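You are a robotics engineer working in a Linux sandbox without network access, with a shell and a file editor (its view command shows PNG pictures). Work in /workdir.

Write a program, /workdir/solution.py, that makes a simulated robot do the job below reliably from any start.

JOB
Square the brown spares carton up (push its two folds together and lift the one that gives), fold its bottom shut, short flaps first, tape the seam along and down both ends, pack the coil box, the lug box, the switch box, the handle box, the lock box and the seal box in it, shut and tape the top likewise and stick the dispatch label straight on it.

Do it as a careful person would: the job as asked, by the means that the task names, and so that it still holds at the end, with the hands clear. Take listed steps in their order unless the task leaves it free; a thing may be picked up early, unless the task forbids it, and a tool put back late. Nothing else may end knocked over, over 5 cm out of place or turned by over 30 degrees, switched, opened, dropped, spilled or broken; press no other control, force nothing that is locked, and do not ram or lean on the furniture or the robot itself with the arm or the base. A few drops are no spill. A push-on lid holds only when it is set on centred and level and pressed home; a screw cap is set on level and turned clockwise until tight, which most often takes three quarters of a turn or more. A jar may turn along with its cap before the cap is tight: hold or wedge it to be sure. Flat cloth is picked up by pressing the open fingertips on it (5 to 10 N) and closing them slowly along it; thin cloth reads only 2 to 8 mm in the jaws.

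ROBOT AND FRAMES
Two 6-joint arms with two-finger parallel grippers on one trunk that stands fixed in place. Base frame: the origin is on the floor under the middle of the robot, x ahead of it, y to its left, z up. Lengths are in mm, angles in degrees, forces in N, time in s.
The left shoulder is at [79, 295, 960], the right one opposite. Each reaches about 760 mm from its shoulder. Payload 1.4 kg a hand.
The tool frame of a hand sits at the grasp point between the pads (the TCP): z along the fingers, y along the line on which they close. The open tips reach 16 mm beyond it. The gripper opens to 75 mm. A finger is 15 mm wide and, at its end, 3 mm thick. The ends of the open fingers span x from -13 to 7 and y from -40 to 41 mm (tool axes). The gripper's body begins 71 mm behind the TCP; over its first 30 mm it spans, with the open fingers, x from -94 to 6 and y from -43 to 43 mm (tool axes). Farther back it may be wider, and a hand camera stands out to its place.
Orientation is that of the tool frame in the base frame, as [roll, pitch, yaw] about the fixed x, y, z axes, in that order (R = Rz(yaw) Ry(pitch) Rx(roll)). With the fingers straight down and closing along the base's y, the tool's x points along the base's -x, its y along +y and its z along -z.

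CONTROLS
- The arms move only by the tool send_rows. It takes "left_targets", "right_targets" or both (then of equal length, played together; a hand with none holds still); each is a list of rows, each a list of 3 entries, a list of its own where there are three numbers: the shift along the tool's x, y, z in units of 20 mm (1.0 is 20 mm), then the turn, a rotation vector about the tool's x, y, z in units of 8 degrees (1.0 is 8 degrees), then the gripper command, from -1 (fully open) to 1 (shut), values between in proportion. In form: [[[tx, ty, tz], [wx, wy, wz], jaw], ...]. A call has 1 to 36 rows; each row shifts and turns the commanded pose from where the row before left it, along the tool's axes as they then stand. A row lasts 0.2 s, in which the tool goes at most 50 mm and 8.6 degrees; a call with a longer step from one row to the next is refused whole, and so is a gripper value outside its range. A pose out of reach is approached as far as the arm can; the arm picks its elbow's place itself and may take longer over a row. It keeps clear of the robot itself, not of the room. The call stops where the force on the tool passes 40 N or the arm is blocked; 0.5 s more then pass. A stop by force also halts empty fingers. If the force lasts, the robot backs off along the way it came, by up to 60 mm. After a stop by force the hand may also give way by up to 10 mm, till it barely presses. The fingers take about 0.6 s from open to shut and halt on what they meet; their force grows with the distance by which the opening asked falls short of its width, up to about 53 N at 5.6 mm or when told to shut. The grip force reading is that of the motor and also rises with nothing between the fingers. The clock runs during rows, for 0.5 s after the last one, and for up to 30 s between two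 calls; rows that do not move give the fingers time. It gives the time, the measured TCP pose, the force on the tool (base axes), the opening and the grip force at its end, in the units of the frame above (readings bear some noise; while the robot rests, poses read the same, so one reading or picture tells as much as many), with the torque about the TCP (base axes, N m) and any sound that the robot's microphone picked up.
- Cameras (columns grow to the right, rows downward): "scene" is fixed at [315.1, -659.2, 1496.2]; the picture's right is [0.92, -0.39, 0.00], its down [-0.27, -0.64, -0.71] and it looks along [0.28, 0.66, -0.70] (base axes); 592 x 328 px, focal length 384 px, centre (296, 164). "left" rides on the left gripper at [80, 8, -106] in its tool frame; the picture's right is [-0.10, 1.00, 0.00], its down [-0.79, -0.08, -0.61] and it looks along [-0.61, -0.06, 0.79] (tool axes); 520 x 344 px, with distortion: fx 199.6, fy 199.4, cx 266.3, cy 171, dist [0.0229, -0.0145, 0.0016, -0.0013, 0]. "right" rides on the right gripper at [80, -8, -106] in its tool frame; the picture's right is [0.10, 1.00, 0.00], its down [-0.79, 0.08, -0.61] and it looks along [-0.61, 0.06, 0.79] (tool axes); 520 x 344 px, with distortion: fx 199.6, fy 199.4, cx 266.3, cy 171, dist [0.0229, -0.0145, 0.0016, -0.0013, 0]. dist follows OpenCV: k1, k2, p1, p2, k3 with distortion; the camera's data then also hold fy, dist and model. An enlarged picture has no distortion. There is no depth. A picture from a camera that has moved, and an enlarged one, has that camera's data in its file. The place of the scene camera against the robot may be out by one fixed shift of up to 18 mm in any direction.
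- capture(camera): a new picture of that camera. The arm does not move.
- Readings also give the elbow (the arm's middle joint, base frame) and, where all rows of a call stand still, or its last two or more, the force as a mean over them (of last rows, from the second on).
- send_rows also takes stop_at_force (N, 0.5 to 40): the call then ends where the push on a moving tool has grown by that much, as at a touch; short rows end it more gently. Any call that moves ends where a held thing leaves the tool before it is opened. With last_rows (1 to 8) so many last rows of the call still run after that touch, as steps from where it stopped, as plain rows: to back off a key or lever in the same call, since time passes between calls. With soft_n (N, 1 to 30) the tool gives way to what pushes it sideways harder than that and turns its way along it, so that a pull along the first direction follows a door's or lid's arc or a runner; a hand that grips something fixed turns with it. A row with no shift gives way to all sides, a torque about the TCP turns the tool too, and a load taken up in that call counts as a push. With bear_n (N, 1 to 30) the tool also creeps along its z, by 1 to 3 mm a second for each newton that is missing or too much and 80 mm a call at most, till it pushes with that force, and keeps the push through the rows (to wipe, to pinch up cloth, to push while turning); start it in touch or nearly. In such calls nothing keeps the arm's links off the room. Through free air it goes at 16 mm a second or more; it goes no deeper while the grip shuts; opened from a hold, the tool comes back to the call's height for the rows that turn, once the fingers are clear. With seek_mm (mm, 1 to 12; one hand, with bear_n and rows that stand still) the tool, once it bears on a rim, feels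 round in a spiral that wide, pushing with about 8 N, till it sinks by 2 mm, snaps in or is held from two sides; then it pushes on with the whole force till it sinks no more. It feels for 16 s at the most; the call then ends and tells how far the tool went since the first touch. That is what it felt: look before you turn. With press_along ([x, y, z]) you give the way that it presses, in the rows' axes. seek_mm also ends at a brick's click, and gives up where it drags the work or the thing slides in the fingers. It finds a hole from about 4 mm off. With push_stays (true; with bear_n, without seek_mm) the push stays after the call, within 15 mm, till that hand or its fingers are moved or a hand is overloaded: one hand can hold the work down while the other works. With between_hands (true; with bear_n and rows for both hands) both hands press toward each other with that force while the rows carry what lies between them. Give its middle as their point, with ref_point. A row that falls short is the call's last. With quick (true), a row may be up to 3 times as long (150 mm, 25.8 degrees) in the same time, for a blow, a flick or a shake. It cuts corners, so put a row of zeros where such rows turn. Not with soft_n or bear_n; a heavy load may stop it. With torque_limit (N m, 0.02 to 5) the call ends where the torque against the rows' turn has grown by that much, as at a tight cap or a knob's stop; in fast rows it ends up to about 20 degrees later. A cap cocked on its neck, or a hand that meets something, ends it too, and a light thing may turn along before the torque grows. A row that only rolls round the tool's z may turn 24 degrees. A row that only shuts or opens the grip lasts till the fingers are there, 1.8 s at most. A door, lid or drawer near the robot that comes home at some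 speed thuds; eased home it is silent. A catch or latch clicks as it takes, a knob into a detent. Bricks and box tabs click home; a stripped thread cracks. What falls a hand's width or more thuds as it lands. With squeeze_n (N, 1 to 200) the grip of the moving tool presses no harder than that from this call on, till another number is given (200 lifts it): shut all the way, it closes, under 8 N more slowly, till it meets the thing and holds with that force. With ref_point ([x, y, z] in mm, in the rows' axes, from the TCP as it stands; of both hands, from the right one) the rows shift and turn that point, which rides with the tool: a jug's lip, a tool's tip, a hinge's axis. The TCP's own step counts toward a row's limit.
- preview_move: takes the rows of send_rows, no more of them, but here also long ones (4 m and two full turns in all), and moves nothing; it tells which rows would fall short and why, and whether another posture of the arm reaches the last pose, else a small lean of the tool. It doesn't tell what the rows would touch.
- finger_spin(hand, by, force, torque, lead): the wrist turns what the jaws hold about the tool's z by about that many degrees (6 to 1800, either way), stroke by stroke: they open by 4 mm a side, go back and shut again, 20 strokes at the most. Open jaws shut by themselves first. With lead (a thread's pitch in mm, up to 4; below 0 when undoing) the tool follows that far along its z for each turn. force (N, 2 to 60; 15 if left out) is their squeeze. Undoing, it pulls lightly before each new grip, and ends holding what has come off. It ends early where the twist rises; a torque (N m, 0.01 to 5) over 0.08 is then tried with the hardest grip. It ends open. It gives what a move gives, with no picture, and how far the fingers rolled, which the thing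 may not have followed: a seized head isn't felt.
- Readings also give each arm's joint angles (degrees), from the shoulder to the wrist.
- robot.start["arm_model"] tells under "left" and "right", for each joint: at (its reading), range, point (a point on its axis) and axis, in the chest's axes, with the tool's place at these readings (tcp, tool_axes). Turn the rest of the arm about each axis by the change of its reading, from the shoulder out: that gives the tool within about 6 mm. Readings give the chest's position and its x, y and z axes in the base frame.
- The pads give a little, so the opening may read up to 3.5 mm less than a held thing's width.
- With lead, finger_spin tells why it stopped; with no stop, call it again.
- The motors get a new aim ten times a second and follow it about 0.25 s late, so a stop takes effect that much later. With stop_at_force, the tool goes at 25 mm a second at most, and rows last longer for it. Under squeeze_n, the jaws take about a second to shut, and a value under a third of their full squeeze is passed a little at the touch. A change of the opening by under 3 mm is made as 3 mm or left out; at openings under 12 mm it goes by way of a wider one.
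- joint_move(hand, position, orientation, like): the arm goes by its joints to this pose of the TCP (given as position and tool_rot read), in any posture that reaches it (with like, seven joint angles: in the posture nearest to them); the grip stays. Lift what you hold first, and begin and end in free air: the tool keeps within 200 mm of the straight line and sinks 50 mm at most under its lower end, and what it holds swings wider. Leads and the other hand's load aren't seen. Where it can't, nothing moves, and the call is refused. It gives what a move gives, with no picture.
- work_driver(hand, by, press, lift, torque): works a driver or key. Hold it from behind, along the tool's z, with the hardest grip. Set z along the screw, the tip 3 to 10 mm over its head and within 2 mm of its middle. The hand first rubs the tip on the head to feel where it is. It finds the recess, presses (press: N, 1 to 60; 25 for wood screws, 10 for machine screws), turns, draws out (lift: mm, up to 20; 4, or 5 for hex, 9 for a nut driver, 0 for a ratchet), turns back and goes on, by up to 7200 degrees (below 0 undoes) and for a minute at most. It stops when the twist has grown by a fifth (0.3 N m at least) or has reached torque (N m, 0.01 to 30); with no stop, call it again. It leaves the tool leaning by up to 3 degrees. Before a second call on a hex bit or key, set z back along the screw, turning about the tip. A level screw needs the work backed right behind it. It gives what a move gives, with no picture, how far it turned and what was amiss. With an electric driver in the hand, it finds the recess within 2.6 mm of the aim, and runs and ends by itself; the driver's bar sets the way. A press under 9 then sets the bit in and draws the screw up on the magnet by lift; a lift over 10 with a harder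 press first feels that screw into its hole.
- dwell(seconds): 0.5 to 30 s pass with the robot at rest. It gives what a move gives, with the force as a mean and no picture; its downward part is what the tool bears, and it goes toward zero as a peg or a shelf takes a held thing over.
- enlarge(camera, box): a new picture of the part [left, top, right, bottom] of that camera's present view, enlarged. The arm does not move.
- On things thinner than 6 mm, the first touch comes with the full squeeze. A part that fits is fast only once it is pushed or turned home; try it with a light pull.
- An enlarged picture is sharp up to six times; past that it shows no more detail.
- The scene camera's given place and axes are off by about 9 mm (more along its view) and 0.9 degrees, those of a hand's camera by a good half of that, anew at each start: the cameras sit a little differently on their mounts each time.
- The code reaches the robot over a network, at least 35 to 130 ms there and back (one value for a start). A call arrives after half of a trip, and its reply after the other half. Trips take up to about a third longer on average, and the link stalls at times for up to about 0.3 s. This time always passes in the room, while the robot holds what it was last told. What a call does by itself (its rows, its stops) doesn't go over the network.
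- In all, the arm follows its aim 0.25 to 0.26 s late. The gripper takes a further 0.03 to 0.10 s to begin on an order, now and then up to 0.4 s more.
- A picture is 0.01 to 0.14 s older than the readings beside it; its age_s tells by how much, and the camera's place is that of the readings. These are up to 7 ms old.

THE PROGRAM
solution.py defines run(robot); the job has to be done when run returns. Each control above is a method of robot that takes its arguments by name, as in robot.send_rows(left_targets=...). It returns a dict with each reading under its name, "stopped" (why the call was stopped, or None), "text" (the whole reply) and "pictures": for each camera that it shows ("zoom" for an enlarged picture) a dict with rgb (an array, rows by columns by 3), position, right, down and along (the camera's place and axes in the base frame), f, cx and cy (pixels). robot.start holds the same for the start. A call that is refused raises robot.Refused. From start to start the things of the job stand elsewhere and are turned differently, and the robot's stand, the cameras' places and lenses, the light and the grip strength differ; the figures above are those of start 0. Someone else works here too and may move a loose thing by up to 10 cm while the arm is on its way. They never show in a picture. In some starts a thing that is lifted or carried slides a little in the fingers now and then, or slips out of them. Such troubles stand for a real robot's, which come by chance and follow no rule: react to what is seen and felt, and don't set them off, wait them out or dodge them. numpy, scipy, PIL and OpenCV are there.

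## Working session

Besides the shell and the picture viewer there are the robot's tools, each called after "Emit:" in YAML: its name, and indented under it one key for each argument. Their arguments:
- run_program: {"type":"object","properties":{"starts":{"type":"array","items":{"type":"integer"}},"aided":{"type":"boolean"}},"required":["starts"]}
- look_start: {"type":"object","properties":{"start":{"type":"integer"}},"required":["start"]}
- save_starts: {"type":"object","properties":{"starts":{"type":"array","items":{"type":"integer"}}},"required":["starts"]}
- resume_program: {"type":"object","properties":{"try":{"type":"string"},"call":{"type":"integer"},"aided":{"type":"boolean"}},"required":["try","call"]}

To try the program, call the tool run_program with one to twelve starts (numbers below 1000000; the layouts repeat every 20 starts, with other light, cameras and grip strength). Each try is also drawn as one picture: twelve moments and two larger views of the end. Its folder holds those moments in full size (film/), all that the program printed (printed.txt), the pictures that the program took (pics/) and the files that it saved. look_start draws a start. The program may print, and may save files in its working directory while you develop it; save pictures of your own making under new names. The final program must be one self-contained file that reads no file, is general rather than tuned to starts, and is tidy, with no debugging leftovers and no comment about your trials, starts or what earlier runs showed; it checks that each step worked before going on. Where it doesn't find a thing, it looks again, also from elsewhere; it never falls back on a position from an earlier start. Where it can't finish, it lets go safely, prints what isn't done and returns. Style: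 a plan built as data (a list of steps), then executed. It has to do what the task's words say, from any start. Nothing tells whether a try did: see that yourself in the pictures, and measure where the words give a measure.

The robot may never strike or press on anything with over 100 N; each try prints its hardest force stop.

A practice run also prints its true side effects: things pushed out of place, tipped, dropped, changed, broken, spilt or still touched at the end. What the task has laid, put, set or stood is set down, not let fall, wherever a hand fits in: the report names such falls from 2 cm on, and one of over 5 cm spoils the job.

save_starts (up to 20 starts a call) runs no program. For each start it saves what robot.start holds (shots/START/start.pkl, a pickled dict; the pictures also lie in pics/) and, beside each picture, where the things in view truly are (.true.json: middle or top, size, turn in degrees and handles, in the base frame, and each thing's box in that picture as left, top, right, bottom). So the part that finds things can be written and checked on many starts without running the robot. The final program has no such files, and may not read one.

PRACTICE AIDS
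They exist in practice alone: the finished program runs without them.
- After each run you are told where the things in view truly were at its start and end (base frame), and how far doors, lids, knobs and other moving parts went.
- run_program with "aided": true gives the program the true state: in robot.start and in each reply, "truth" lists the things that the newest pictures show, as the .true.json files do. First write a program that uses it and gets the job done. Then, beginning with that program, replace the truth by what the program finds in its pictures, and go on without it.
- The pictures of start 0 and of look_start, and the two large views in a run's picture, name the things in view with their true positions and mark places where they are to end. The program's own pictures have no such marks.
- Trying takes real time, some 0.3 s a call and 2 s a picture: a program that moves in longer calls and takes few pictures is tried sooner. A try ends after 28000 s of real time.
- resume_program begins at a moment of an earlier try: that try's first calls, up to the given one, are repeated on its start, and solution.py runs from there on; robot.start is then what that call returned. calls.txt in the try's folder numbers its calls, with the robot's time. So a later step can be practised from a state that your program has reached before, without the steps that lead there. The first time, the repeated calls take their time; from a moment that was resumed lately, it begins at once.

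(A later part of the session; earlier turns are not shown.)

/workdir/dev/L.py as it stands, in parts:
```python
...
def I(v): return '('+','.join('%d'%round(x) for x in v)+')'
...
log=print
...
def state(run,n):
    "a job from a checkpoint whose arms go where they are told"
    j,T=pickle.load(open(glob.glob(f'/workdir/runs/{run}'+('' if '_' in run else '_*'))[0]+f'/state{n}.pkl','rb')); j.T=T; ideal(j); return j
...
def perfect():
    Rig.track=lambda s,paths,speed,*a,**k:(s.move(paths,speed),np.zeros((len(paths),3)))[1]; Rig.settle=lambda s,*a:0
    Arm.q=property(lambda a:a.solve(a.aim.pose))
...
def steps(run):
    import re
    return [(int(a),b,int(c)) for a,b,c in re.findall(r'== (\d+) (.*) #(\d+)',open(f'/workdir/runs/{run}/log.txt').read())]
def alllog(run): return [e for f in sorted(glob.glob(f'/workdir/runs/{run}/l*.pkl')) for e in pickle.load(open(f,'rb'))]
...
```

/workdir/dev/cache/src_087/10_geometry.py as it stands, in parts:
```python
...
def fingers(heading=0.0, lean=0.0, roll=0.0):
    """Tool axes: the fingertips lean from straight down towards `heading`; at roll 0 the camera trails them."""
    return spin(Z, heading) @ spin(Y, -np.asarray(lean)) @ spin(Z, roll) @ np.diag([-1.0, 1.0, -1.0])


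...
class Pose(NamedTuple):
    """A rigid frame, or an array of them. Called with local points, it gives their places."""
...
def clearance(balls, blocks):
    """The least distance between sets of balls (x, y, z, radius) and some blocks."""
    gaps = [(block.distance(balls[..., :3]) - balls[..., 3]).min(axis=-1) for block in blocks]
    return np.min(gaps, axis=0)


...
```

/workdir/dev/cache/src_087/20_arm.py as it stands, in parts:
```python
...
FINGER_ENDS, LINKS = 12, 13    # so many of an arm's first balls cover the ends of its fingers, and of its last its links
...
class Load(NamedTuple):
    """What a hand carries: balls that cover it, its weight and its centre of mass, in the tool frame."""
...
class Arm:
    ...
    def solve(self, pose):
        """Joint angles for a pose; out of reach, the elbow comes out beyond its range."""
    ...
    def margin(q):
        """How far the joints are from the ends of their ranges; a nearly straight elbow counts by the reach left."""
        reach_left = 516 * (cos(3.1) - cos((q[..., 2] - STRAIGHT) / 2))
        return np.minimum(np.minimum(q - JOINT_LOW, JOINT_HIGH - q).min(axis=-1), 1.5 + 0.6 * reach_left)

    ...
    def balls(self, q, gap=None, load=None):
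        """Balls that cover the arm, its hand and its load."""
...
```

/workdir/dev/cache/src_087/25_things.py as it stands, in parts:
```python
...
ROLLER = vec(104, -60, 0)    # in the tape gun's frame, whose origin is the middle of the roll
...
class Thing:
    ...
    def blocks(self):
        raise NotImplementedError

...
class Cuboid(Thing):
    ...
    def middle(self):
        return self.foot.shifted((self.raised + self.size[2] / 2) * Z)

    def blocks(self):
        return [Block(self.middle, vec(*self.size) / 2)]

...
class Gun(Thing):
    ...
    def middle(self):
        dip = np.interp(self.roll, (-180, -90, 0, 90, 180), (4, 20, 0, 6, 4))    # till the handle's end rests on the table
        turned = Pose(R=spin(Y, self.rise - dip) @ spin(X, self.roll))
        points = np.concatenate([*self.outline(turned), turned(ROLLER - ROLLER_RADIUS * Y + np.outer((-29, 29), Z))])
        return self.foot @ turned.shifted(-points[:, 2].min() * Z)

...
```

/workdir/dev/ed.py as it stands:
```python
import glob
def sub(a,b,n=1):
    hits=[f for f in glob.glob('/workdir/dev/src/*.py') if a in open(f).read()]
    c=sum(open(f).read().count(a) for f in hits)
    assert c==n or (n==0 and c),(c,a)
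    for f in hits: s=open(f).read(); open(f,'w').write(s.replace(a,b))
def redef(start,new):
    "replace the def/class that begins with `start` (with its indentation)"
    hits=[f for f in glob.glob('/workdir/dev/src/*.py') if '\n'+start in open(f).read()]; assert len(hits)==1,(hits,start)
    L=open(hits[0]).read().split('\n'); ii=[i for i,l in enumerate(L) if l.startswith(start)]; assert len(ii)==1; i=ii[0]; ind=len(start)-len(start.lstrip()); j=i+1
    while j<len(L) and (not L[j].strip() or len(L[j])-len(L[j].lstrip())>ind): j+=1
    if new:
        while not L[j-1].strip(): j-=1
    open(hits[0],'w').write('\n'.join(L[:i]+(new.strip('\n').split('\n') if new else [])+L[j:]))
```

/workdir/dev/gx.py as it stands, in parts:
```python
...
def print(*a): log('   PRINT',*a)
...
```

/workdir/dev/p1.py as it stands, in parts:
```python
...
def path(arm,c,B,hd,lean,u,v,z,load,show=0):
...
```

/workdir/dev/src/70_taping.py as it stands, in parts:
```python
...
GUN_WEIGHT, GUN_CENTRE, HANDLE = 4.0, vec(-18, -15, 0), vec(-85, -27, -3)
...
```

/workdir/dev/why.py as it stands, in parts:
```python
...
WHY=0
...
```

```bash
cd /workdir/dev; grep -v "move #\|tint" ../runs/090_start66/log.txt | cut -c1-175 | head -30; cat > x_.py <<'E'
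exec(open('L.py').read())
last=None
for n,k,r,T in alllog('090_start66'):
    g=T.get('blue tape gun')
    if g and k=='send_rows' and (g['centre']!=last or r['stopped']): last=g['centre']; print(n,I(r['right_position']),I(last),g['yaw'],g['tilt'],(r['stopped'] or '')[:90])
E
python3 x_.py | head -50
```

```text
== 14 tape the left end of the bottom  #562
  !! 620 1176.5 {'stopped': 'stopped in row 36 (right hand): the force on the tool passed its limit at 136 N (the readings are from after the stop); the commanded pose is now 
   reset left  dt 0.8 moved (0,0,0) F (0,0,0) (1,0,1) 
   reset right  dt 0.9 moved (-1,0,-1) F (0,-1,0) (-2,1,1) 
   EXC act Trouble('stopped in row 36 (right hand): the force on the tool passed its limit at 136 N (the readings are from after the stop); the commanded pose is #622 ['tape',
   PRINT Trouble: stopped in row 36 (right hand): the force on the tool passed its limit at 136 N (the readings are from after the stop); the commanded pose is now the measure
   seen (429,-141,-32) corner 89  (90,90,90,90) | true bb=90 fb=90 ft=1 lb=91 lw=87 rb=90 c(395,-207,866) -32 90
   NOT OK
== 14 tape the left end of the bottom AGAIN 1 #636
   EXC act Trouble('the tape gun has slipped out of the jaws') #1284 ['tape', 'see_held_gun']
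   PRINT Trouble: the tape gun has slipped out of the jaws
   seen (429,-141,-32) corner 89  (90,90,90,90) | true bb=90 fb=90 ft=1 lb=91 lw=87 rb=90 c(395,-207,866) -32 90
   NOT OK
== 14 tape the left end of the bottom AGAIN 2 #1298
  !! 1356 3021.6 {'stopped': 'stopped in row 22 (right hand): the force on the tool passed its limit at 40 N (the readings are from after the stop); the commanded pose is now 
   reset left  dt 0.8 moved (0,0,0) F (-1,-1,0) (0,0,0) 
   reset right  dt 0.8 moved (0,1,0) F (1,1,0) (0,1,0) 
   EXC act Trouble('stopped in row 22 (right hand): the force on the tool passed its limit at 40 N (the readings are from after the stop); the commanded pose is  #1358 ['tape'
   PRINT Trouble: stopped in row 22 (right hand): the force on the tool passed its limit at 40 N (the readings are from after the stop); the commanded pose is now the measured
   seen (429,-141,-32) corner 89  (90,90,90,90) | true bb=90 fb=90 ft=1 lb=91 lw=87 rb=90 c(395,-207,866) -32 90
   NOT OK
== 14 tape the left end of the bottom AGAIN 3 #1372
   EXC act Trouble('the tape gun has slipped out of the jaws') #2020 ['tape', 'see_held_gun']
   PRINT Trouble: the tape gun has slipped out of the jaws
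   seen (429,-142,-32) corner 89  (90,90,90,90) | true bb=90 fb=90 ft=1 lb=91 lw=87 rb=90 c(395,-207,866) -32 90
   NOT OK
FAILED
565 (485,-515,958) (746,-450,769) 88.0 0 
570 (695,-446,817) (741,-450,772) 88.0 9 
571 (697,-427,868) (746,-450,769) 88.0 0 
581 (695,-442,818) (741,-450,772) 88.0 9 
582 (698,-428,876) (746,-450,769) 88.0 0 
591 (695,-441,818) (741,-450,772) 88.0 9 
592 (698,-427,872) (746,-450,769) 88.0 0 
601 (696,-465,818) (741,-450,772) 89.0 9 
602 (703,-432,868) (746,-450,769) 88.0 0 
611 (694,-446,817) (741,-450,772) 88.0 9 
612 (698,-425,868) (746,-450,769) 88.0 0 
620 (668,-469,775) (746,-450,769) 88.0 0 stopped in row 36 (right hand): the force on the tool passed its limit at 136 N (the readi
650 (695,-441,818) (741,-450,772) 88.0 9 
651 (698,-425,873) (746,-450,769) 88.0 0 
664 (696,-463,818) (741,-450,772) 89.0 9 
665 (703,-428,872) (746,-450,769) 88.0 0 
678 (695,-445,818) (741,-449,772) 88.0 9 
679 (699,-424,872) (746,-450,769) 88.0 0 
693 (695,-440,818) (741,-449,772) 88.0 9 
694 (698,-422,870) (746,-450,769) 88.0 0 
708 (695,-443,818) (741,-449,772) 88.0 9 
709 (696,-427,872) (746,-450,769) 89.0 0 
723 (695,-445,818) (741,-449,772) 89.0 9 
724 (698,-424,870) (746,-450,769) 88.0 0 
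738 (696,-448,818) (741,-449,772) 89.0 9 
739 (702,-423,870) (746,-450,769) 88.0 0 
753 (695,-447,818) (741,-449,772) 89.0 9 
754 (698,-427,871) (746,-450,769) 89.0 0 
777 (697,-462,818) (741,-449,772) 89.0 9 
778 (703,-430,868) (746,-449,769) 88.0 0 
792 (696,-463,818) (741,-449,772) 88.0 9 
793 (707,-429,874) (746,-449,769) 88.0 0 
807 (696,-462,818) (741,-449,772) 88.0 9 
808 (703,-429,868) (746,-449,769) 88.0 0 
822 (695,-447,817) (742,-449,772) 88.0 9 
823 (700,-425,871) (746,-449,769) 88.0 0 
837 (696,-442,817) (742,-449,772) 88.0 9 
838 (699,-426,871) (746,-449,769) 88.0 0 
852 (695,-440,818) (742,-449,772) 88.0 9 
853 (698,-422,876) (746,-449,769) 88.0 0 
867 (695,-446,817) (742,-449,772) 88.0 9 
868 (699,-426,871) (746,-449,769) 88.0 0 
882 (695,-443,818) (742,-449,772) 88.0 9 
883 (699,-424,870) (746,-449,769) 88.0 0 
906 (695,-444,818) (742,-449,772) 88.0 9 
907 (697,-427,871) (746,-449,769) 88.0 0 
921 (695,-445,817) (742,-449,772) 88.0 9 
922 (698,-425,867) (746,-449,769) 88.0 0 
936 (696,-442,818) (742,-449,772) 88.0 9 
937 (701,-422,874) (746,-449,769) 88.0 0 
```

```bash
cd /workdir/dev; cat > x_.py <<'E'
exec(open('L.py').read())
import re
for d in sorted(glob.glob('/workdir/runs/0[678]*')):
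    run=os.path.basename(d)
    try: txt=open(d+'/log.txt').read()
    except: continue
    ns=[int(n) for n in re.findall(r'!! (\d+) .*right hand\): the held thing left',txt)]
    if not ns: continue
    try: A=alllog(run)
    except Exception as e: continue
    R={n:(r,T) for n,k,r,T in A}; S=steps(run)
    for n in ns:
        b=next((R[m][0] for m in range(n-1,n-9,-1) if m in R and 'right_finger_gap' in R[m][0]),None)
        if not b or not 15<b['right_finger_gap']<26: continue
        g=[R[m][1]['blue tape gun'] for m in range(n,n+14) if m in R and 'blue tape gun' in R[m][1]]
        print(run,n,[a for a,_,c in S if c<n][-1:],'from',I(b['right_position']),'stop',I(R[n][0]['right_position']),'->',(I(g[-1]['centre']),g[-1]['yaw'],g[-1]['tilt']) if g else None)
E
python3 x_.py; sed -n 1,25p src/40_job.py
```

```text
072_start23 307 [15] from (383,-527,1039) stop (465,-538,1008) -> ('(533,-526,789)', 134.0, 90)
075_start45 949 [29] from (421,-693,772) stop (437,-696,866) -> ('(466,-672,769)', 21.0, 0)
075_start47 283 [13] from (601,-252,1049) stop (589,-240,1069) -> ('(682,-276,824)', 171.0, 68)
077_start47 279 [13] from (603,-250,1053) stop (605,-249,1064) -> ('(666,-306,812)', 148.0, 90)
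079_start50 288 [10] from (454,-667,775) stop (464,-663,861) -> ('(490,-630,769)', 24.0, 0)
079_start50 311 [10] from (443,-685,777) stop (459,-682,869) -> ('(492,-650,769)', 25.0, 0)
081_start47 325 [15] from (383,-525,1030) stop (436,-552,981) -> ('(516,-516,789)', 135.0, 90)
081_start47 957 [31] from (372,-92,1074) stop (392,-533,1068) -> ('(318,-626,789)', 59.0, 90)
081_start53 325 [13] from (382,-528,1050) stop (532,-448,1103) -> ('(558,-628,769)', 51.0, 0)
081_start53 384 [13] from (502,-641,831) stop (393,-534,1088) -> ('(445,-582,789)', 89.0, 90)
081_start53 1041 [33] from (385,-526,1054) stop (452,-437,1145) -> ('(328,-621,789)', 65.0, 90)
081_start53 1097 [33] from (497,-480,835) stop (496,-504,888) -> ('(530,-535,769)', -123.0, 0)
081_start56 1048 [30] from (470,-160,1083) stop (466,-445,1103) -> ('(461,-574,789)', 81.0, 90)
081_start62 925 [33] from (475,-523,1030) stop (517,-454,1107) -> ('(442,-596,789)', 76.0, 90)
088_start64 328 [11] from (417,-525,1042) stop (480,-459,1116) -> ('(467,-661,769)', 31.0, 0)
088_start64 380 [11] from (474,-658,843) stop (452,-552,1060) -> ('(589,-549,769)', 80.0, 0)
088_start64 499 [13] from (603,-249,1110) stop (426,-529,1084) -> ('(336,-629,781)', 35.0, 90)
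088_start64 667 [14] from (472,-428,1172) stop (426,-527,1085) -> ('(363,-649,788)', 56.0, 90)
088_start64 737 [15] from (420,-522,1048) stop (450,-545,1061) -> ('(488,-604,769)', 50.0, 0)
088_start64 1355 [33] from (419,-522,1047) stop (496,-363,1168) -> ('(446,-501,789)', 73.0, 90)
088_start66 542 [13] from (607,-247,1123) stop (589,-410,1117) -> ('(746,-450,769)', 88.0, 0)
# --------------------------------------------------------------------------------------------------- workplace

# Joint angles of the right arm; the left one mirrors them.
SURVEY = np.array([(-25, 10, 90, 80, 0, 0), (-35, 42, 55, 78, 10, 70), (-15, 22, 95, 45, 45, 95),
                   (0, -15, 125, 20, 15, 40), (10, 45, 45, 82, -5, 5), (25, 40, 60, 65, -35, -80),
                   (15, 10, 120, 0, -35, -100), (20, -20, 100, 70, 0, 0)])
ASIDE = vec(-25, -25, 100, 70, 0, 0)
BODY = [Block.between((-300, -420, 0), (170, 420, 890)), Block.between((-300, -70, 0), (15, 70, 2000))]    # trunk and mast
REST = {'left': vec(-20, -20, 100, 70, 0, 0), 'right': vec(6, -35, 102, 84, 0, -22)}


def rests(arm):
    return arm.is_at(Aim(arm.tool(REST[arm.name])))


def gun_rest(job):
    """Where the right hand waits with the tape gun, which hangs well over the table there."""
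    point = vec(max(382, job.edge + 115), -525, 1033)
    return Pose(point, spin(Z, bearing(job.right, point)) @ spin(Y, 105))


def mirrored(arm, q):
    return q * vec(-arm.side, 1, 1, 1, -arm.side, -arm.side)
```

```bash
cd /workdir/dev; cat > x_.py <<'E'
exec(open('L.py').read())
perfect(); j=state('088_start66',562); WHY=0; g=j.things['gun']; print(j.things['card'], g.middle(ROLLER))
def chk(P,gap):
    q=j.right.solve(P); b=j.right.balls(q,gap,Load())
    return j.right.margin(q),clearance(b,g.blocks()),clearance(b[FINGER_ENDS:],[j.table]),clearance(b,j.things['card'].blocks())
out=[]
for along,h,lean,tilt,flip in itertools.product((0,-20,-45),range(-90,0,10),range(40,81,8),(-16,0,16),(0,180)):
    P=Pose(g.middle(HANDLE+along*X)+3*Z,fingers(h,lean,flip+tilt)); c=chk(P,75)
    if c[0]>-3 and c[2]>0: out.append((c[1],along,h,lean,tilt,flip,I(c)))
for o in sorted(out)[::-1][:8]: print('handle',o[1:])
for h,lean,flip in itertools.product((-20,0),(48,56,64,72),(0,180)):
    print('roller',h,lean,flip,I(chk(Pose(g.middle(ROLLER)+10*Z,fingers(h,lean,flip)),50)))
E
python3 x_.py; grep -n "def fingers" -A6 src/10_geometry.py
```

```text
Card(x=np.float64(799.0), y=np.float64(-274.0), yaw=0.0) [ 788.5 -307.3  769. ]
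handle (0, -30, 56, -16, 0, '(1,-11,3,26)')
handle (0, -20, 56, -16, 0, '(3,-12,3,30)')
handle (0, -10, 56, 0, 0, '(0,-18,1,34)')
handle (0, -10, 56, 16, 0, '(3,-19,3,34)')
handle (0, -20, 56, 0, 0, '(2,-20,1,29)')
handle (0, -20, 56, 16, 0, '(1,-21,3,29)')
roller -20 48 0 (-6,-3,29,41)
roller -20 48 180 (-45,-26,10,9)
roller -20 56 0 (-6,-23,11,23)
roller -20 56 180 (-47,-26,-5,8)
roller -20 64 0 (3,-23,-9,8)
roller -20 64 180 (-50,-27,-18,7)
roller -20 72 0 (12,-24,-27,9)
roller -20 72 180 (-54,-28,-31,6)
roller 0 48 0 (-6,-21,29,41)
roller 0 48 180 (-62,-28,10,15)
roller 0 56 0 (-6,-23,11,22)
roller 0 56 180 (-62,-29,-5,15)
roller 0 64 0 (9,-22,-9,15)
roller 0 64 180 (-62,-30,-18,14)
roller 0 72 0 (18,-23,-27,15)
roller 0 72 180 (-62,-31,-31,13)
74:def fingers(heading=0.0, lean=0.0, roll=0.0):
75-    """Tool axes: the fingertips lean from straight down towards `heading`; at roll 0 the camera trails them."""
76-    return spin(Z, heading) @ spin(Y, -np.asarray(lean)) @ spin(Z, roll) @ np.diag([-1.0, 1.0, -1.0])
77-
78-
79-def grid(*axes):
80-    """Every combination of the given values, as one flat array for each of them."""
```

```bash
cd /workdir/dev; cp cache/src_087/70_taping.py src/70_taping.py; cat src/10_geometry.py | head -40; cat src/90_plan.py; awk 'length>125{print FILENAME": "FNR": "length}' src/*.py | wc -l; awk 'length>120' src/*.py | wc -l; python3 -m pyflakes --version; python3 -c "import pylint" 
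```

```text
"""Erect a flat carton, pack six boxes in it, tape it shut and label it.

Lengths are in mm, angles in degrees, forces in N and torques in N m, in the base frame unless told otherwise.
The job is the list PLAN at the end of this file; run() works through it and checks every step.
"""
import itertools
from contextlib import suppress
from copy import copy
from dataclasses import dataclass, field, replace
from functools import cached_property
from typing import Callable, NamedTuple

import cv2
import numpy as np
from scipy.spatial.transform import Rotation

X, Y, Z = np.eye(3)
ZERO = np.zeros(3)
TABLE = 740.0


class Trouble(Exception):
    """Something did not go as planned."""


# ---------------------------------------------------------------------------------------------------- geometry

def vec(*values):
    return np.array(values, float)


def norm(v):
    return np.linalg.norm(v, axis=-1)


def unit(v):
    return v / norm(v)[..., None]


def dot(a, b):
# ---------------------------------------------------------------------------------------------------- the plan

class Step(NamedTuple):
    name: str
    act: Callable
    done: Callable    # looks or feels whether the step has worked
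    args: tuple = ()
    at: str = None    # the station where the carton has to be
    tries: int = 4


PLAN = [
    Step('find everything', survey, all_found),
    Step('make room', make_room, room_made),
    Step('slide the flat carton into reach', slide_flat, flat_in_place, tries=6),
    Step('make room there', make_room, room_made),
    Step('push the folds together', open_up, opened),
    Step('square the carton up', overbend, square),
    Step('turn its bottom up', tip_over, bottom_up, at='turning'),
    Step('fold the short bottom flaps', fold_short, short_folded, at='turning'),
    Step('turn the carton for taping its bottom', lift_over, arrived, ('taping',)),
    Step('fold the long bottom flaps', fold_long, long_folded, at='taping'),
    Step('fetch the tape gun', fetch_gun, has_gun),
    *(Step(f'tape the {name} of the bottom', tape, taped, (name,), 'taping') for name in STRETCHES),
    Step('lay the tape gun down', lay_gun_down, gun_down, tries=7),
    Step('turn the carton back', lift_over, arrived, ('turning',)),
    Step('lay it down', tip_over, top_in_front, at='turning'),
    Step('stand it on its bottom', tip_over, top_up, at='turning', tries=7),
    *(Step(f'pack the {name} box', pack, packed, (name,), 'turning', 6) for name in ('coil', 'lug', 'switch', 'handle')),
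    Step('bring the carton between the hands', lift_over, arrived, ('packing',)),
    *(Step(f'pack the {name} box', pack, packed, (name,), 'packing', 6) for name in ('lock', 'seal')),
    Step('fold the short top flaps', fold_short, short_folded, at='packing'),
    Step('turn the carton for taping its top', lift_over, arrived, ('taping',)),
    Step('fold the long top flaps', fold_long, long_folded, at='taping'),
    Step('fetch the tape gun again', fetch_gun, has_gun),
    *(Step(f'tape the {name} of the top', tape, taped, (name,), 'taping') for name in STRETCHES),
    Step('lay the tape gun down again', lay_gun_down, gun_down, tries=7),
    Step('put it back in its place', return_gun, gun_returned, tries=7),
    Step('take the label', take_label, has_label, at='taping'),
    Step('lay it on the carton', lay_label, labelled),
    Step('rub it down', rub_label, rubbed),
]


def back_off(job):
    """After a fault, let go of what is not being carried and draw the hands back."""
    for arm in job.arms:
        opening = job.rig.opening(arm)
        if opening < 12 and not job.held_label:
            arm.load = Load()
        if not arm.load.balls and opening > arm.gap + 2:
            job.rig.grip(arm, min(opening + 20, OPEN))
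    if has_gun(job):
        job.rest(job.right)
    paths = {}
    for arm in job.arms:
        here = Aim(arm.tool(np.clip(arm.q, JOINT_LOW, JOINT_HIGH)))
        away = here.shifted(35 * Z - 35 * here.pose.R[:, 2])
        if here.pose.p[2] < TABLE + 280 and job.rate(Way(arm, [away], arm.gap), job.things, []) > 0:
            paths[arm] = [here, away]
    if paths:
        job.rig.move(paths, 10)


def empty_hands(job):
    """Set down whatever the hands still carry."""
    if has_gun(job):
        lay_gun_down(job)
    job.rest()
    if job.held_label:
        job.held_label, job.left.load = None, Load()
        job.rig.grip(job.left, OPEN)


def recover(job):
    back_off(job)
    for arm in job.arms:
        if arm.load.box:
            set_box_down(job, arm)


def guarded(job, action, *args):
    """Gives what an action gives; where it fails, tells why and gets the hands clear."""
    for call in [lambda: action(job, *args)] + [lambda: recover(job)] * 3:
        try:
            return call()
        except Exception as trouble:
            print(f'Trouble: {trouble}')
    return None


def carry_out(job, step):
    """Act, after bringing the carton back if it has strayed from the step's station."""
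    if step.at and not is_at_station(job, step.at, *((38, 14) if job.attempt < 2 else (12, 4))):
        empty_hands(job)
        lift_over(job, step.at)
        see_carton(job)
    step.act(job, *step.args)


def perform(job, step):
    """Repeat a step until its check passes or its tries are used up; a few more are granted where things slip."""
    job.attempt, spare = 0, 6
    while job.attempt < step.tries:
        losses = job.rig.losses
        guarded(job, carry_out, step)
        if guarded(job, step.done, *step.args):
            return True
        if job.rig.losses > losses and spare:
            spare -= 1
        else:
            job.attempt += 1
    return False


def run(robot):
    job = Job(robot)
    for number, step in enumerate(PLAN):
        if not perform(job, step):
            guarded(job, empty_hands)
            print('Not done: ' + '; '.join(left.name for left in PLAN[number:]))
            return
    print('Done: the carton is packed, taped and labelled.')
11
42
python3.13: No module named pyflakes
Traceback (most recent call last):
  File "<string>", line 1, in <module>
    import pylint
ModuleNotFoundError: No module named 'pylint'
```

```bash
cd /workdir/dev; cat > lint.py <<'E'
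import ast,glob,re,collections
src=''.join(l for f in sorted(glob.glob('/workdir/dev/src/*.py')) for l in open(f) if not l.lstrip().startswith('log('))
t=ast.parse(src); used=collections.Counter()
for n in ast.walk(t):
    if isinstance(n,ast.Name) and isinstance(n.ctx,ast.Load): used[n.id]+=1
    if isinstance(n,ast.Attribute) and isinstance(n.ctx,ast.Load): used[n.attr]+=1
    if isinstance(n,ast.keyword): used[n.arg]+=1
for n in ast.walk(t):
    if isinstance(n,(ast.FunctionDef,ast.ClassDef)) and not used[n.name] and not n.name.startswith('__'): print('unused def',n.name)
    if isinstance(n,ast.alias) and not used[n.asname or n.name]: print('unused import',n.name)
    if isinstance(n,ast.Attribute) and isinstance(n.ctx,ast.Store) and not used[n.attr]: print('unused attr',n.attr)
    if isinstance(n,ast.FunctionDef):
        loads={m.id for m in ast.walk(n) if isinstance(m,ast.Name) and isinstance(m.ctx,ast.Load)}
        st={m.id for m in ast.walk(n) if isinstance(m,ast.Name) and isinstance(m.ctx,ast.Store)}|{a.arg for a in n.args.args}
        if st-loads-{'_','self'}: print('unused local',n.name,st-loads-{'_','self'})
for n in t.body:
    if isinstance(n,ast.Assign):
        for m in ast.walk(n.targets[0]):
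            if isinstance(m,ast.Name) and not used[m.id]: print('unused const',m.id)
names=[n.name for n in t.body if isinstance(n,(ast.FunctionDef,ast.ClassDef))]; print([n for n,c in collections.Counter(names).items() if c>1])
for i,l in enumerate(src.splitlines()):
    if len(l)>120: print(l)
E
python3 lint.py
```

```text
unused def run
unused import field
unused def at_height
[]
FINGER_ENDS, LINKS = 12, 13    # so many of an arm's first balls cover the ends of its fingers, and of its last its links
            return np.min([clearance(balls, blocks), separation(balls, other) - 25, arm.elbow_room(balls), outreach], axis=0)
    """The tape gun: x from the handle towards the roller. It belongs on its side, but may have rolled over in a fall."""
        dip = np.interp(self.roll, (-180, -90, 0, 90, 180), (4, 20, 0, 6, 4))    # till the handle's end rests on the table
        return [Gun.parts(frame)[0].corners(), frame(np.column_stack([ROLL_RADIUS * cos(turn), ROLL_RADIUS * sin(turn), z]))]
    """For each cell of a level map, the share of the views that see it, past any screen, in one of the named colours."""
    """A box that lies in a region of the map, on whichever side but more likely in a given shape; None if none is seen."""
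            rough = [evidence.fit([Cuboid(x, y, yaw, each, raised)], rounds=2, x=6, y=6, yaw=14) for yaw in range(-90, 90, 45)]
    drop = np.maximum(-np.gradient(green, axis=1), 0) * np.maximum(np.roll(inside, 4, axis=1), np.roll(inside, 5, axis=1))
            by_point = np.stack([dot(view.project(points + axis) - view.project(points), outward) for axis in (X, Y, Z)], -1)
BODY = [Block.between((-300, -420, 0), (170, 420, 890)), Block.between((-300, -70, 0), (15, 70, 2000))]    # trunk and mast
        return [wall, *BODY] + [block for name, thing in self.things.items() if name not in but for block in thing.blocks()]
        rated = sorted(((self.rate(way, touching, scenes), way) for way in ways), key=lambda pair: pair[1].cost - pair[0])
    fixtures = [block for name in ('gun', 'feeder', 'card') if name in job.things for block in job.things[name].blocks()]
            cost = 0.3 * abs(lean - leans[0]) / np.ptp(leans) + abs(tilt) / 25 + 0.3 * (play < 20) + 0.2 * (width > min(box.size[:2]))
    balls = np.stack([x, y, np.full_like(x, TABLE + 15), np.full_like(x, norm(vec(*box.size[:2])) / 2)], axis=-1)[:, None]
    worth = np.clip(onward, -0.3, 0.8) + np.minimum(room[spots], 28) / 50 - norm(feet.p[:, :2] - (job.edge + 60, 100)) / 400
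            yield Way(arm, [Aim.against(edge((x, 0, z)), R, edge.R[:, 0]) for x, z in course], cost=lean / 100 - room / 50)
    """Look at the carton after it has been carried; while it is empty, it may have swung round between the fingertips."""
    spots = [(max(wanted.x + x, job.edge + inset), wanted.y + y) for x in range(0, -75, -10) for y in range(-70, 50, 10)]
    return carton.is_near(place, 8, 3) or carton.is_near(place, length, angle) and suitability(job, station, carton) > -5
    for arm, along, near, lean in itertools.product(job.arms, (60, 90, 115, 140), (40, -20, -55, -95), (0, 10, 25, 40, 55)):
        yield Way(job.left, aims + [Aim.at(crease, R, push * inward - (3 + push / 4) * Z) for push in pushes], cost=toe / 100)
    """Lean the walls past upright, so that they spring back square; while they are low, the left hand backs the carton up."""
    """Ways to squeeze the carton between the edges of two fingertips, either side of `hold`, and take it through poses."""
        own, spot = spin(X, phase) @ spin(Y, arm.side * lean) @ spin(Z, 90 + flip), hold - arm.side * (LENGTH / 2 + BOARD) * X
        aims = [Aim.against(pose(spot), pose.R @ own, arm.side * pose.R[:, 0], squeeze, lift) for pose, lift in zip(poses, lifts)]
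        yield Way(arm, [first.shifted(25 * before), first, *aims, last, last.shifted(25 * after)], cost=abs(38 - lean) / 100)
    for toe, lean, roll, straighten in itertools.product(range(-75, 76, 25), (25, 38, 50, 62), range(-90, 91, 45), (0, 28)):
        yield Way(arm, [aims[0].shifted(-25 * flaps[0].R[:, 1])] + aims, cost=abs(toe) / 300 + abs(lean - 50) / 200, note=name)
GUN_BALLS = ([(x, -27, 0, 17) for x in (-180, -150, -120)] + [(30 * cos(a), 30 * sin(a), 0, 33) for a in range(0, 360, 60)]
    if evidence.support(gun) < 0.75 - 0.1 * job.attempt or not gun.is_near(planned, *vec(15, 8) * (1 + job.attempt / 2)):
    spots += [(middle.p + height * R[:, 2], heading, height / 40 - 0.9) for height in (36, 44) for heading in (0, 180)] * gun.on_edge
        stops += [(replace(goal, yaw=goal.yaw + turn, roll=roll), abs(turn) / 100) for turn in range(-120, 31, 30) for roll in rolls]
        yield Way(job.left, [press.relaxed().shifted(40 * Z), press.relaxed()] + [press] * 4, cost=lean / 200 + along / 300)
DESCENT = ((190, 15, 1.5, 1), (140, 15, 0.25, 1), (95, 15, 0.25, 0.8), (52, 15, 0.25, 0.4), (44, 3, 0.03, 0), (0, 0, 0, 0))
    way = needed(job.choose(packing_ways(job, SLOTS[name], held.stood, held.foot), ['carton'], []), f'put the {name} box in')
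        aims = [pinch.shifted(-45 * along), pinch, pinch.shifted(50 * Z + 8 * along), pinch.shifted(120 * Z - 30 * along)]
        yield Way(job.left, [aims[0].shifted(35 * Z), *aims, aims[-1].shifted(-40 * lid.R[:, 0])], cost=(66 - lean) / 60)
    _, job.held_label = max(zip((1.3, 1.15, 1), (as_taken, shifted, turned)), key=lambda fit: fit[0] * evidence.score(fit[1]))
    *(Step(f'pack the {name} box', pack, packed, (name,), 'turning', 6) for name in ('coil', 'lug', 'switch', 'handle')),
```

```bash
cd /workdir/dev; grep -n "def at_height" -B1 -A6 src/*.py; cat > y_.py <<'E'
from ed import *
sub("dataclass, field, replace","dataclass, replace")
E
python3 y_.py; python3 b.py final; grep -c "log(" ../solution.py; df -h /workdir | tail -1; du -sh ../runs
```

```text
src/30_camera.py-49-
src/30_camera.py:50:    def at_height(self, pixels, z):
src/30_camera.py-51-        rays = self.rays(pixels) @ self.pose.R.T
src/30_camera.py-52-        return self.pose.p + rays * (z - self.pose.p[2]) / np.minimum(rays[..., 2:], -1e-3)
src/30_camera.py-53-
src/30_camera.py-54-    def sample(self, image, points):
src/30_camera.py-55-        """The values of an image at the places where a two-dimensional array of points shows; 0 outside it."""
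src/30_camera.py-56-        pixels = np.clip(self.project(points), -9, 9999).astype(np.float32)
smoke ok send_rows
2
/dev/vda        252G  8.9G   73G  11% /
7.3G	../runs
```

```bash
cd /workdir/dev; sed -i 50,53d src/30_camera.py; python3 lint.py | grep ^unused; python3 b.py final; grep -n "log(" ../solution.py
```

```text
unused def run
smoke ok send_rows
723:    return norm(np.log(colours / colours[:, 1:2] / colour)) < tolerance
2297:            tint = np.log(red ** 2 / green / blue)
```

Emit:
run_program:
  starts: [113,114,115,116,117,118,119,120,121,122]

```text
start 113: the program ran to its end; ended at 1903 s after 1128 calls; force stops 0; side effects: none; picture: runs/091_start113/film.png
truly, at the start (base frame, mm): brown spares carton middle [369.0, -158.0, 742.0], turned -60.0 degrees; coil box middle [457.0, 143.0, 759.0], turned -106.0 degrees; brown spares carton inside top [331.0, -180.0, 818.0], turned -60.0 degrees; lug box middle [435.0, 38.0, 757.0], turned 57.0 degrees; switch box middle [475.0, 289.0, 755.0], turned 173.0 degrees; handle box middle [325.0, 190.0, 754.0], turned -96.0 degrees; lock box middle [343.0, 90.0, 753.0], turned -64.0 degrees; seal box middle [387.0, 319.0, 752.0], turned -119.0 degrees; dispatch label middle [604.0, 102.0, 815.0], turned -106.0 degrees; brown spares carton left wall middle [352.0, -128.0, 748.0], turned to 2.0 degrees (shut 90.0, open 0.0); brown spares carton left bottom flap middle [278.0, -170.0, 748.0], turned to 0.0 degrees (shut 90.0, open 0.0); brown spares carton front bottom flap middle [292.0, -202.0, 742.0], turned to 0.0 degrees (shut 90.0, open 0.0); brown spares carton left top flap middle [425.0, -85.0, 748.0], turned to 0.0 degrees (shut 90.0, open 0.0); brown spares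 carton front top flap middle [446.0, -114.0, 742.0], turned to 0.0 degrees (shut 90.0, open 0.0); brown spares carton back wall middle [444.0, -288.0, 751.0], turned to 178.0 degrees (shut 90.0, open 0.0); brown spares carton back bottom flap middle [367.0, -332.0, 751.0], turned to 0.0 degrees (shut 90.0, open 0.0)
truly, at the end (base frame, mm): brown spares carton middle [469.0, -77.0, 792.0], turned -34.0 degrees; seal box middle [508.0, -161.0, 759.0], turned -125.0 degrees; dispatch label middle [451.0, -114.0, 845.0], turned -124.0 degrees; brown spares carton back top flap middle [404.0, -172.0, 843.0], turned to 90.3 degrees (shut 90.0, open 0.0); brown spares carton left top flap middle [365.0, -99.0, 839.0], turned to 90.0 degrees (shut 90.0, open 0.0); brown spares carton back wall middle [383.0, -204.0, 792.0], turned to 89.7 degrees (shut 90.0, open 0.0); brown spares carton right top flap middle [487.0, -181.0, 839.0], turned to 90.4 degrees (shut 90.0, open 0.0); brown spares carton front top flap middle [448.0, -109.0, 843.0], turned to 90.3 degrees (shut 90.0, open 0.0); brown spares carton left wall middle [333.0, -78.0, 792.0], turned to 90.3 degrees (shut 90.0, open 0.0); brown spares carton back bottom flap middle [404.0, -172.0, 742.0], turned to 90.0 degrees (shut 90.0, open 0.0); brown spares carton left bottom flap middle [365.0, -99.0, 745.0], turned to 89.7 degrees (shut 90.0, open 0.0); brown spares carton right wall middle [519.0, -203.0, 792.0], turned to 90.3 degrees (shut 90.0, open 0.0)
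truly, parts that move: brown spares carton left wall turns from 90 (shut) to 0 (open) degrees: 2 at the start, 2 to 101.1 on the way, 90.3 at the end; brown spares carton left bottom flap turns from 90 (shut) to 0 (open) degrees: 0 at the start, 0 to 154.2 on the way, 89.7 at the end; brown spares carton front bottom flap turns from 90 (shut) to 0 (open) degrees: 0 at the start, 0 to 90.6 on the way, 90 at the end; brown spares carton left top flap turns from 90 (shut) to 0 (open) degrees: 0 at the start, 0 to 143.4 on the way, 90 at the end; brown spares carton front top flap turns from 90 (shut) to 0 (open) degrees: 0 at the start, 0 to 90.4 on the way, 90.3 at the end; brown spares carton back wall turns from 90 (shut) to 0 (open) degrees: 178 at the start, 45 to 178 on the way, 89.7 at the end; brown spares carton back bottom flap turns from 90 (shut) to 0 (open) degrees: 0 at the start, 0 to 90.5 on the way, 90 at the end; brown spares carton back top flap turns from 90 (shut) to 0 (open) degrees: 0 at the start, 0 to 90.4 on the way, 90.3 at the end
Trouble: the lock box is not between the jaws
Done: the carton is packed, taped and labelled.

start 114: the program ran to its end; ended at 2051 s after 1189 calls; force stops 0; side effects: none; picture: runs/091_start114/film.png
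truly, at the start (base frame, mm): coil box middle [500.0, 120.0, 759.0], turned 128.0 degrees; brown spares carton inside top [382.0, -296.0, 818.0], turned -61.0 degrees; lug box middle [437.0, -27.0, 757.0], turned 172.0 degrees; switch box middle [543.0, -96.0, 755.0], turned -101.0 degrees; handle box middle [387.0, 205.0, 754.0], turned -132.0 degrees; lock box middle [412.0, 78.0, 753.0], turned -88.0 degrees; seal box middle [340.0, 52.0, 752.0], turned -103.0 degrees; dispatch label middle [651.0, -3.0, 815.0], turned -99.0 degrees; brown spares carton left bottom flap middle [330.0, -284.0, 748.0], turned to 0.0 degrees (shut 90.0, open 0.0); brown spares carton left wall middle [404.0, -243.0, 748.0], turned to 2.0 degrees (shut 90.0, open 0.0); brown spares carton front bottom flap middle [343.0, -317.0, 742.0], turned to 0.0 degrees (shut 90.0, open 0.0); brown spares carton left top flap middle [479.0, -203.0, 748.0], turned to 0.0 degrees (shut 90.0, open 0.0); brown spares carton front top flap middle [499.0, -231.0, 742.0], turned to 0.0 degrees (shut 90.0, open 0.0); brown spares carton back bottom flap middle [416.0, -448.0, 751.0], turned to 0.0 degrees (shut 90.0, open 0.0); brown spares carton back wall middle [493.0, -406.0, 751.0], turned to 178.0 degrees (shut 90.0, open 0.0); brown spares carton right bottom flap middle [436.0, -477.0, 744.0], turned to -0.0 degrees (shut 90.0, open 0.0)
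truly, at the end (base frame, mm): brown spares carton middle [466.0, -79.0, 792.0], turned -35.0 degrees; seal box middle [508.0, -162.0, 759.0], turned -124.0 degrees; dispatch label middle [442.0, -112.0, 845.0], turned -125.0 degrees; brown spares carton back top flap middle [398.0, -173.0, 843.0], turned to 90.3 degrees (shut 90.0, open 0.0); brown spares carton left top flap middle [360.0, -100.0, 839.0], turned to 90.0 degrees (shut 90.0, open 0.0); brown spares carton back wall middle [376.0, -204.0, 792.0], turned to 89.4 degrees (shut 90.0, open 0.0); brown spares carton left wall middle [329.0, -77.0, 792.0], turned to 90.6 degrees (shut 90.0, open 0.0); brown spares carton front top flap middle [444.0, -110.0, 843.0], turned to 90.1 degrees (shut 90.0, open 0.0); brown spares carton right top flap middle [482.0, -183.0, 839.0], turned to 90.5 degrees (shut 90.0, open 0.0); brown spares carton left bottom flap middle [360.0, -100.0, 745.0], turned to 89.7 degrees (shut 90.0, open 0.0)
truly, parts that move: brown spares carton left bottom flap turns from 90 (shut) to 0 (open) degrees: 0 at the start, 0 to 151.2 on the way, 89.7 at the end; brown spares carton left wall turns from 90 (shut) to 0 (open) degrees: 2 at the start, 2 to 103.3 on the way, 90.6 at the end; brown spares carton front bottom flap turns from 90 (shut) to 0 (open) degrees: 0 at the start, -4.7 to 90.4 on the way, 90 at the end; brown spares carton left top flap turns from 90 (shut) to 0 (open) degrees: 0 at the start, 0 to 143.6 on the way, 90 at the end; brown spares carton front top flap turns from 90 (shut) to 0 (open) degrees: 0 at the start, 0 to 90.3 on the way, 90.1 at the end; brown spares carton back bottom flap turns from 90 (shut) to 0 (open) degrees: 0 at the start, -5.1 to 90.3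 on the way, 90 at the end; brown spares carton back wall turns from 90 (shut) to 0 (open) degrees: 178 at the start, 45 to 178 on the way, 89.4 at the end; brown spares carton right bottom flap turns from 90 (shut) to 0 (open) degrees: -0 at the start, -0.1 to 146.9 on the way, 89.7 at the end
Trouble: stopped in row 4 (left hand): the held thing left the tool; the commanded pose is now the measured one
Trouble: stopped in row 15 (left hand): the held thing left the tool; the commanded pose is now the measured one
Done: the carton is packed, taped and labelled.

start 115: the program ran to its end; ended at 1836 s after 1097 calls; force stops 0; side effects: none; picture: runs/091_start115/film.png
truly, at the start (base frame, mm): brown spares carton middle [453.0, -165.0, 742.0], turned -52.0 degrees; coil box middle [468.0, 75.0, 759.0], turned -20.0 degrees; brown spares carton inside top [418.0, -193.0, 818.0], turned -52.0 degrees; lug box middle [542.0, 210.0, 757.0], turned -63.0 degrees; switch box middle [376.0, 252.0, 755.0], turned 102.0 degrees; handle box middle [361.0, 168.0, 754.0], turned 17.0 degrees; lock box middle [692.0, -45.0, 753.0], turned -144.0 degrees; seal box middle [358.0, 5.0, 752.0], turned -2.0 degrees; dispatch label middle [654.0, 73.0, 815.0], turned -72.0 degrees; brown spares carton left bottom flap middle [365.0, -190.0, 748.0], turned to 0.0 degrees (shut 90.0, open 0.0); brown spares carton front bottom flap middle [383.0, -220.0, 742.0], turned to 0.0 degrees (shut 90.0, open 0.0); brown spares carton left wall middle [432.0, -138.0, 748.0], turned to 2.0 degrees (shut 90.0, open 0.0); brown spares carton left top flap middle [498.0, -85.0, 748.0], turned to 0.0 degrees (shut 90.0, open 0.0); brown spares carton front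 top flap middle [523.0, -110.0, 742.0], turned to 0.0 degrees (shut 90.0, open 0.0); brown spares carton back bottom flap middle [476.0, -338.0, 751.0], turned to 0.0 degrees (shut 90.0, open 0.0); brown spares carton back wall middle [546.0, -283.0, 751.0], turned to 178.0 degrees (shut 90.0, open 0.0)
truly, at the end (base frame, mm): brown spares carton middle [463.0, -76.0, 792.0], turned -35.0 degrees; seal box middle [505.0, -160.0, 759.0], turned 57.0 degrees; dispatch label middle [443.0, -115.0, 845.0], turned -125.0 degrees; brown spares carton back top flap middle [402.0, -174.0, 843.0], turned to 90.3 degrees (shut 90.0, open 0.0); brown spares carton left top flap middle [362.0, -97.0, 839.0], turned to 90.0 degrees (shut 90.0, open 0.0); brown spares carton back wall middle [380.0, -205.0, 792.0], turned to 92.6 degrees (shut 90.0, open 0.0); brown spares carton left wall middle [330.0, -76.0, 792.0], turned to 87.4 degrees (shut 90.0, open 0.0); brown spares carton right top flap middle [481.0, -184.0, 839.0], turned to 90.0 degrees (shut 90.0, open 0.0); brown spares carton front top flap middle [441.0, -107.0, 843.0], turned to 90.2 degrees (shut 90.0, open 0.0); brown spares carton back bottom flap middle [402.0, -174.0, 742.0], turned to 90.0 degrees (shut 90.0, open 0.0); brown spares carton right wall middle [513.0, -205.0, 792.0], turned to 87.4 degrees (shut 90.0, open 0.0)
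truly, parts that move: brown spares carton left bottom flap turns from 90 (shut) to 0 (open) degrees: 0 at the start, 0 to 152 on the way, 89.7 at the end; brown spares carton front bottom flap turns from 90 (shut) to 0 (open) degrees: 0 at the start, 0 to 90.4 on the way, 90 at the end; brown spares carton left wall turns from 90 (shut) to 0 (open) degrees: 2 at the start, 2 to 103.3 on the way, 87.4 at the end; brown spares carton left top flap turns from 90 (shut) to 0 (open) degrees: 0 at the start, -2.6 to 143.6 on the way, 90 at the end; brown spares carton front top flap turns from 90 (shut) to 0 (open) degrees: 0 at the start, 0 to 90.3 on the way, 90.2 at the end; brown spares carton back bottom flap turns from 90 (shut) to 0 (open) degrees: 0 at the start, 0 to 90.3 on the way, 90 at the end; brown spares carton back wall turns from 90 (shut) to 0 (open) degrees: 178 at the start, 45 to 178 on the way, 92.6 at the end; brown spares carton back top flap turns from 90 (shut) to 0 (open) degrees: 0 at the start, 0 to 90.3 on the way, 90.3 at the end
Done: the carton is packed, taped and labelled.

start 116: the program ran to its end; ended at 1855 s after 1129 calls; force stops 0; side effects: none; picture: runs/091_start116/film.png
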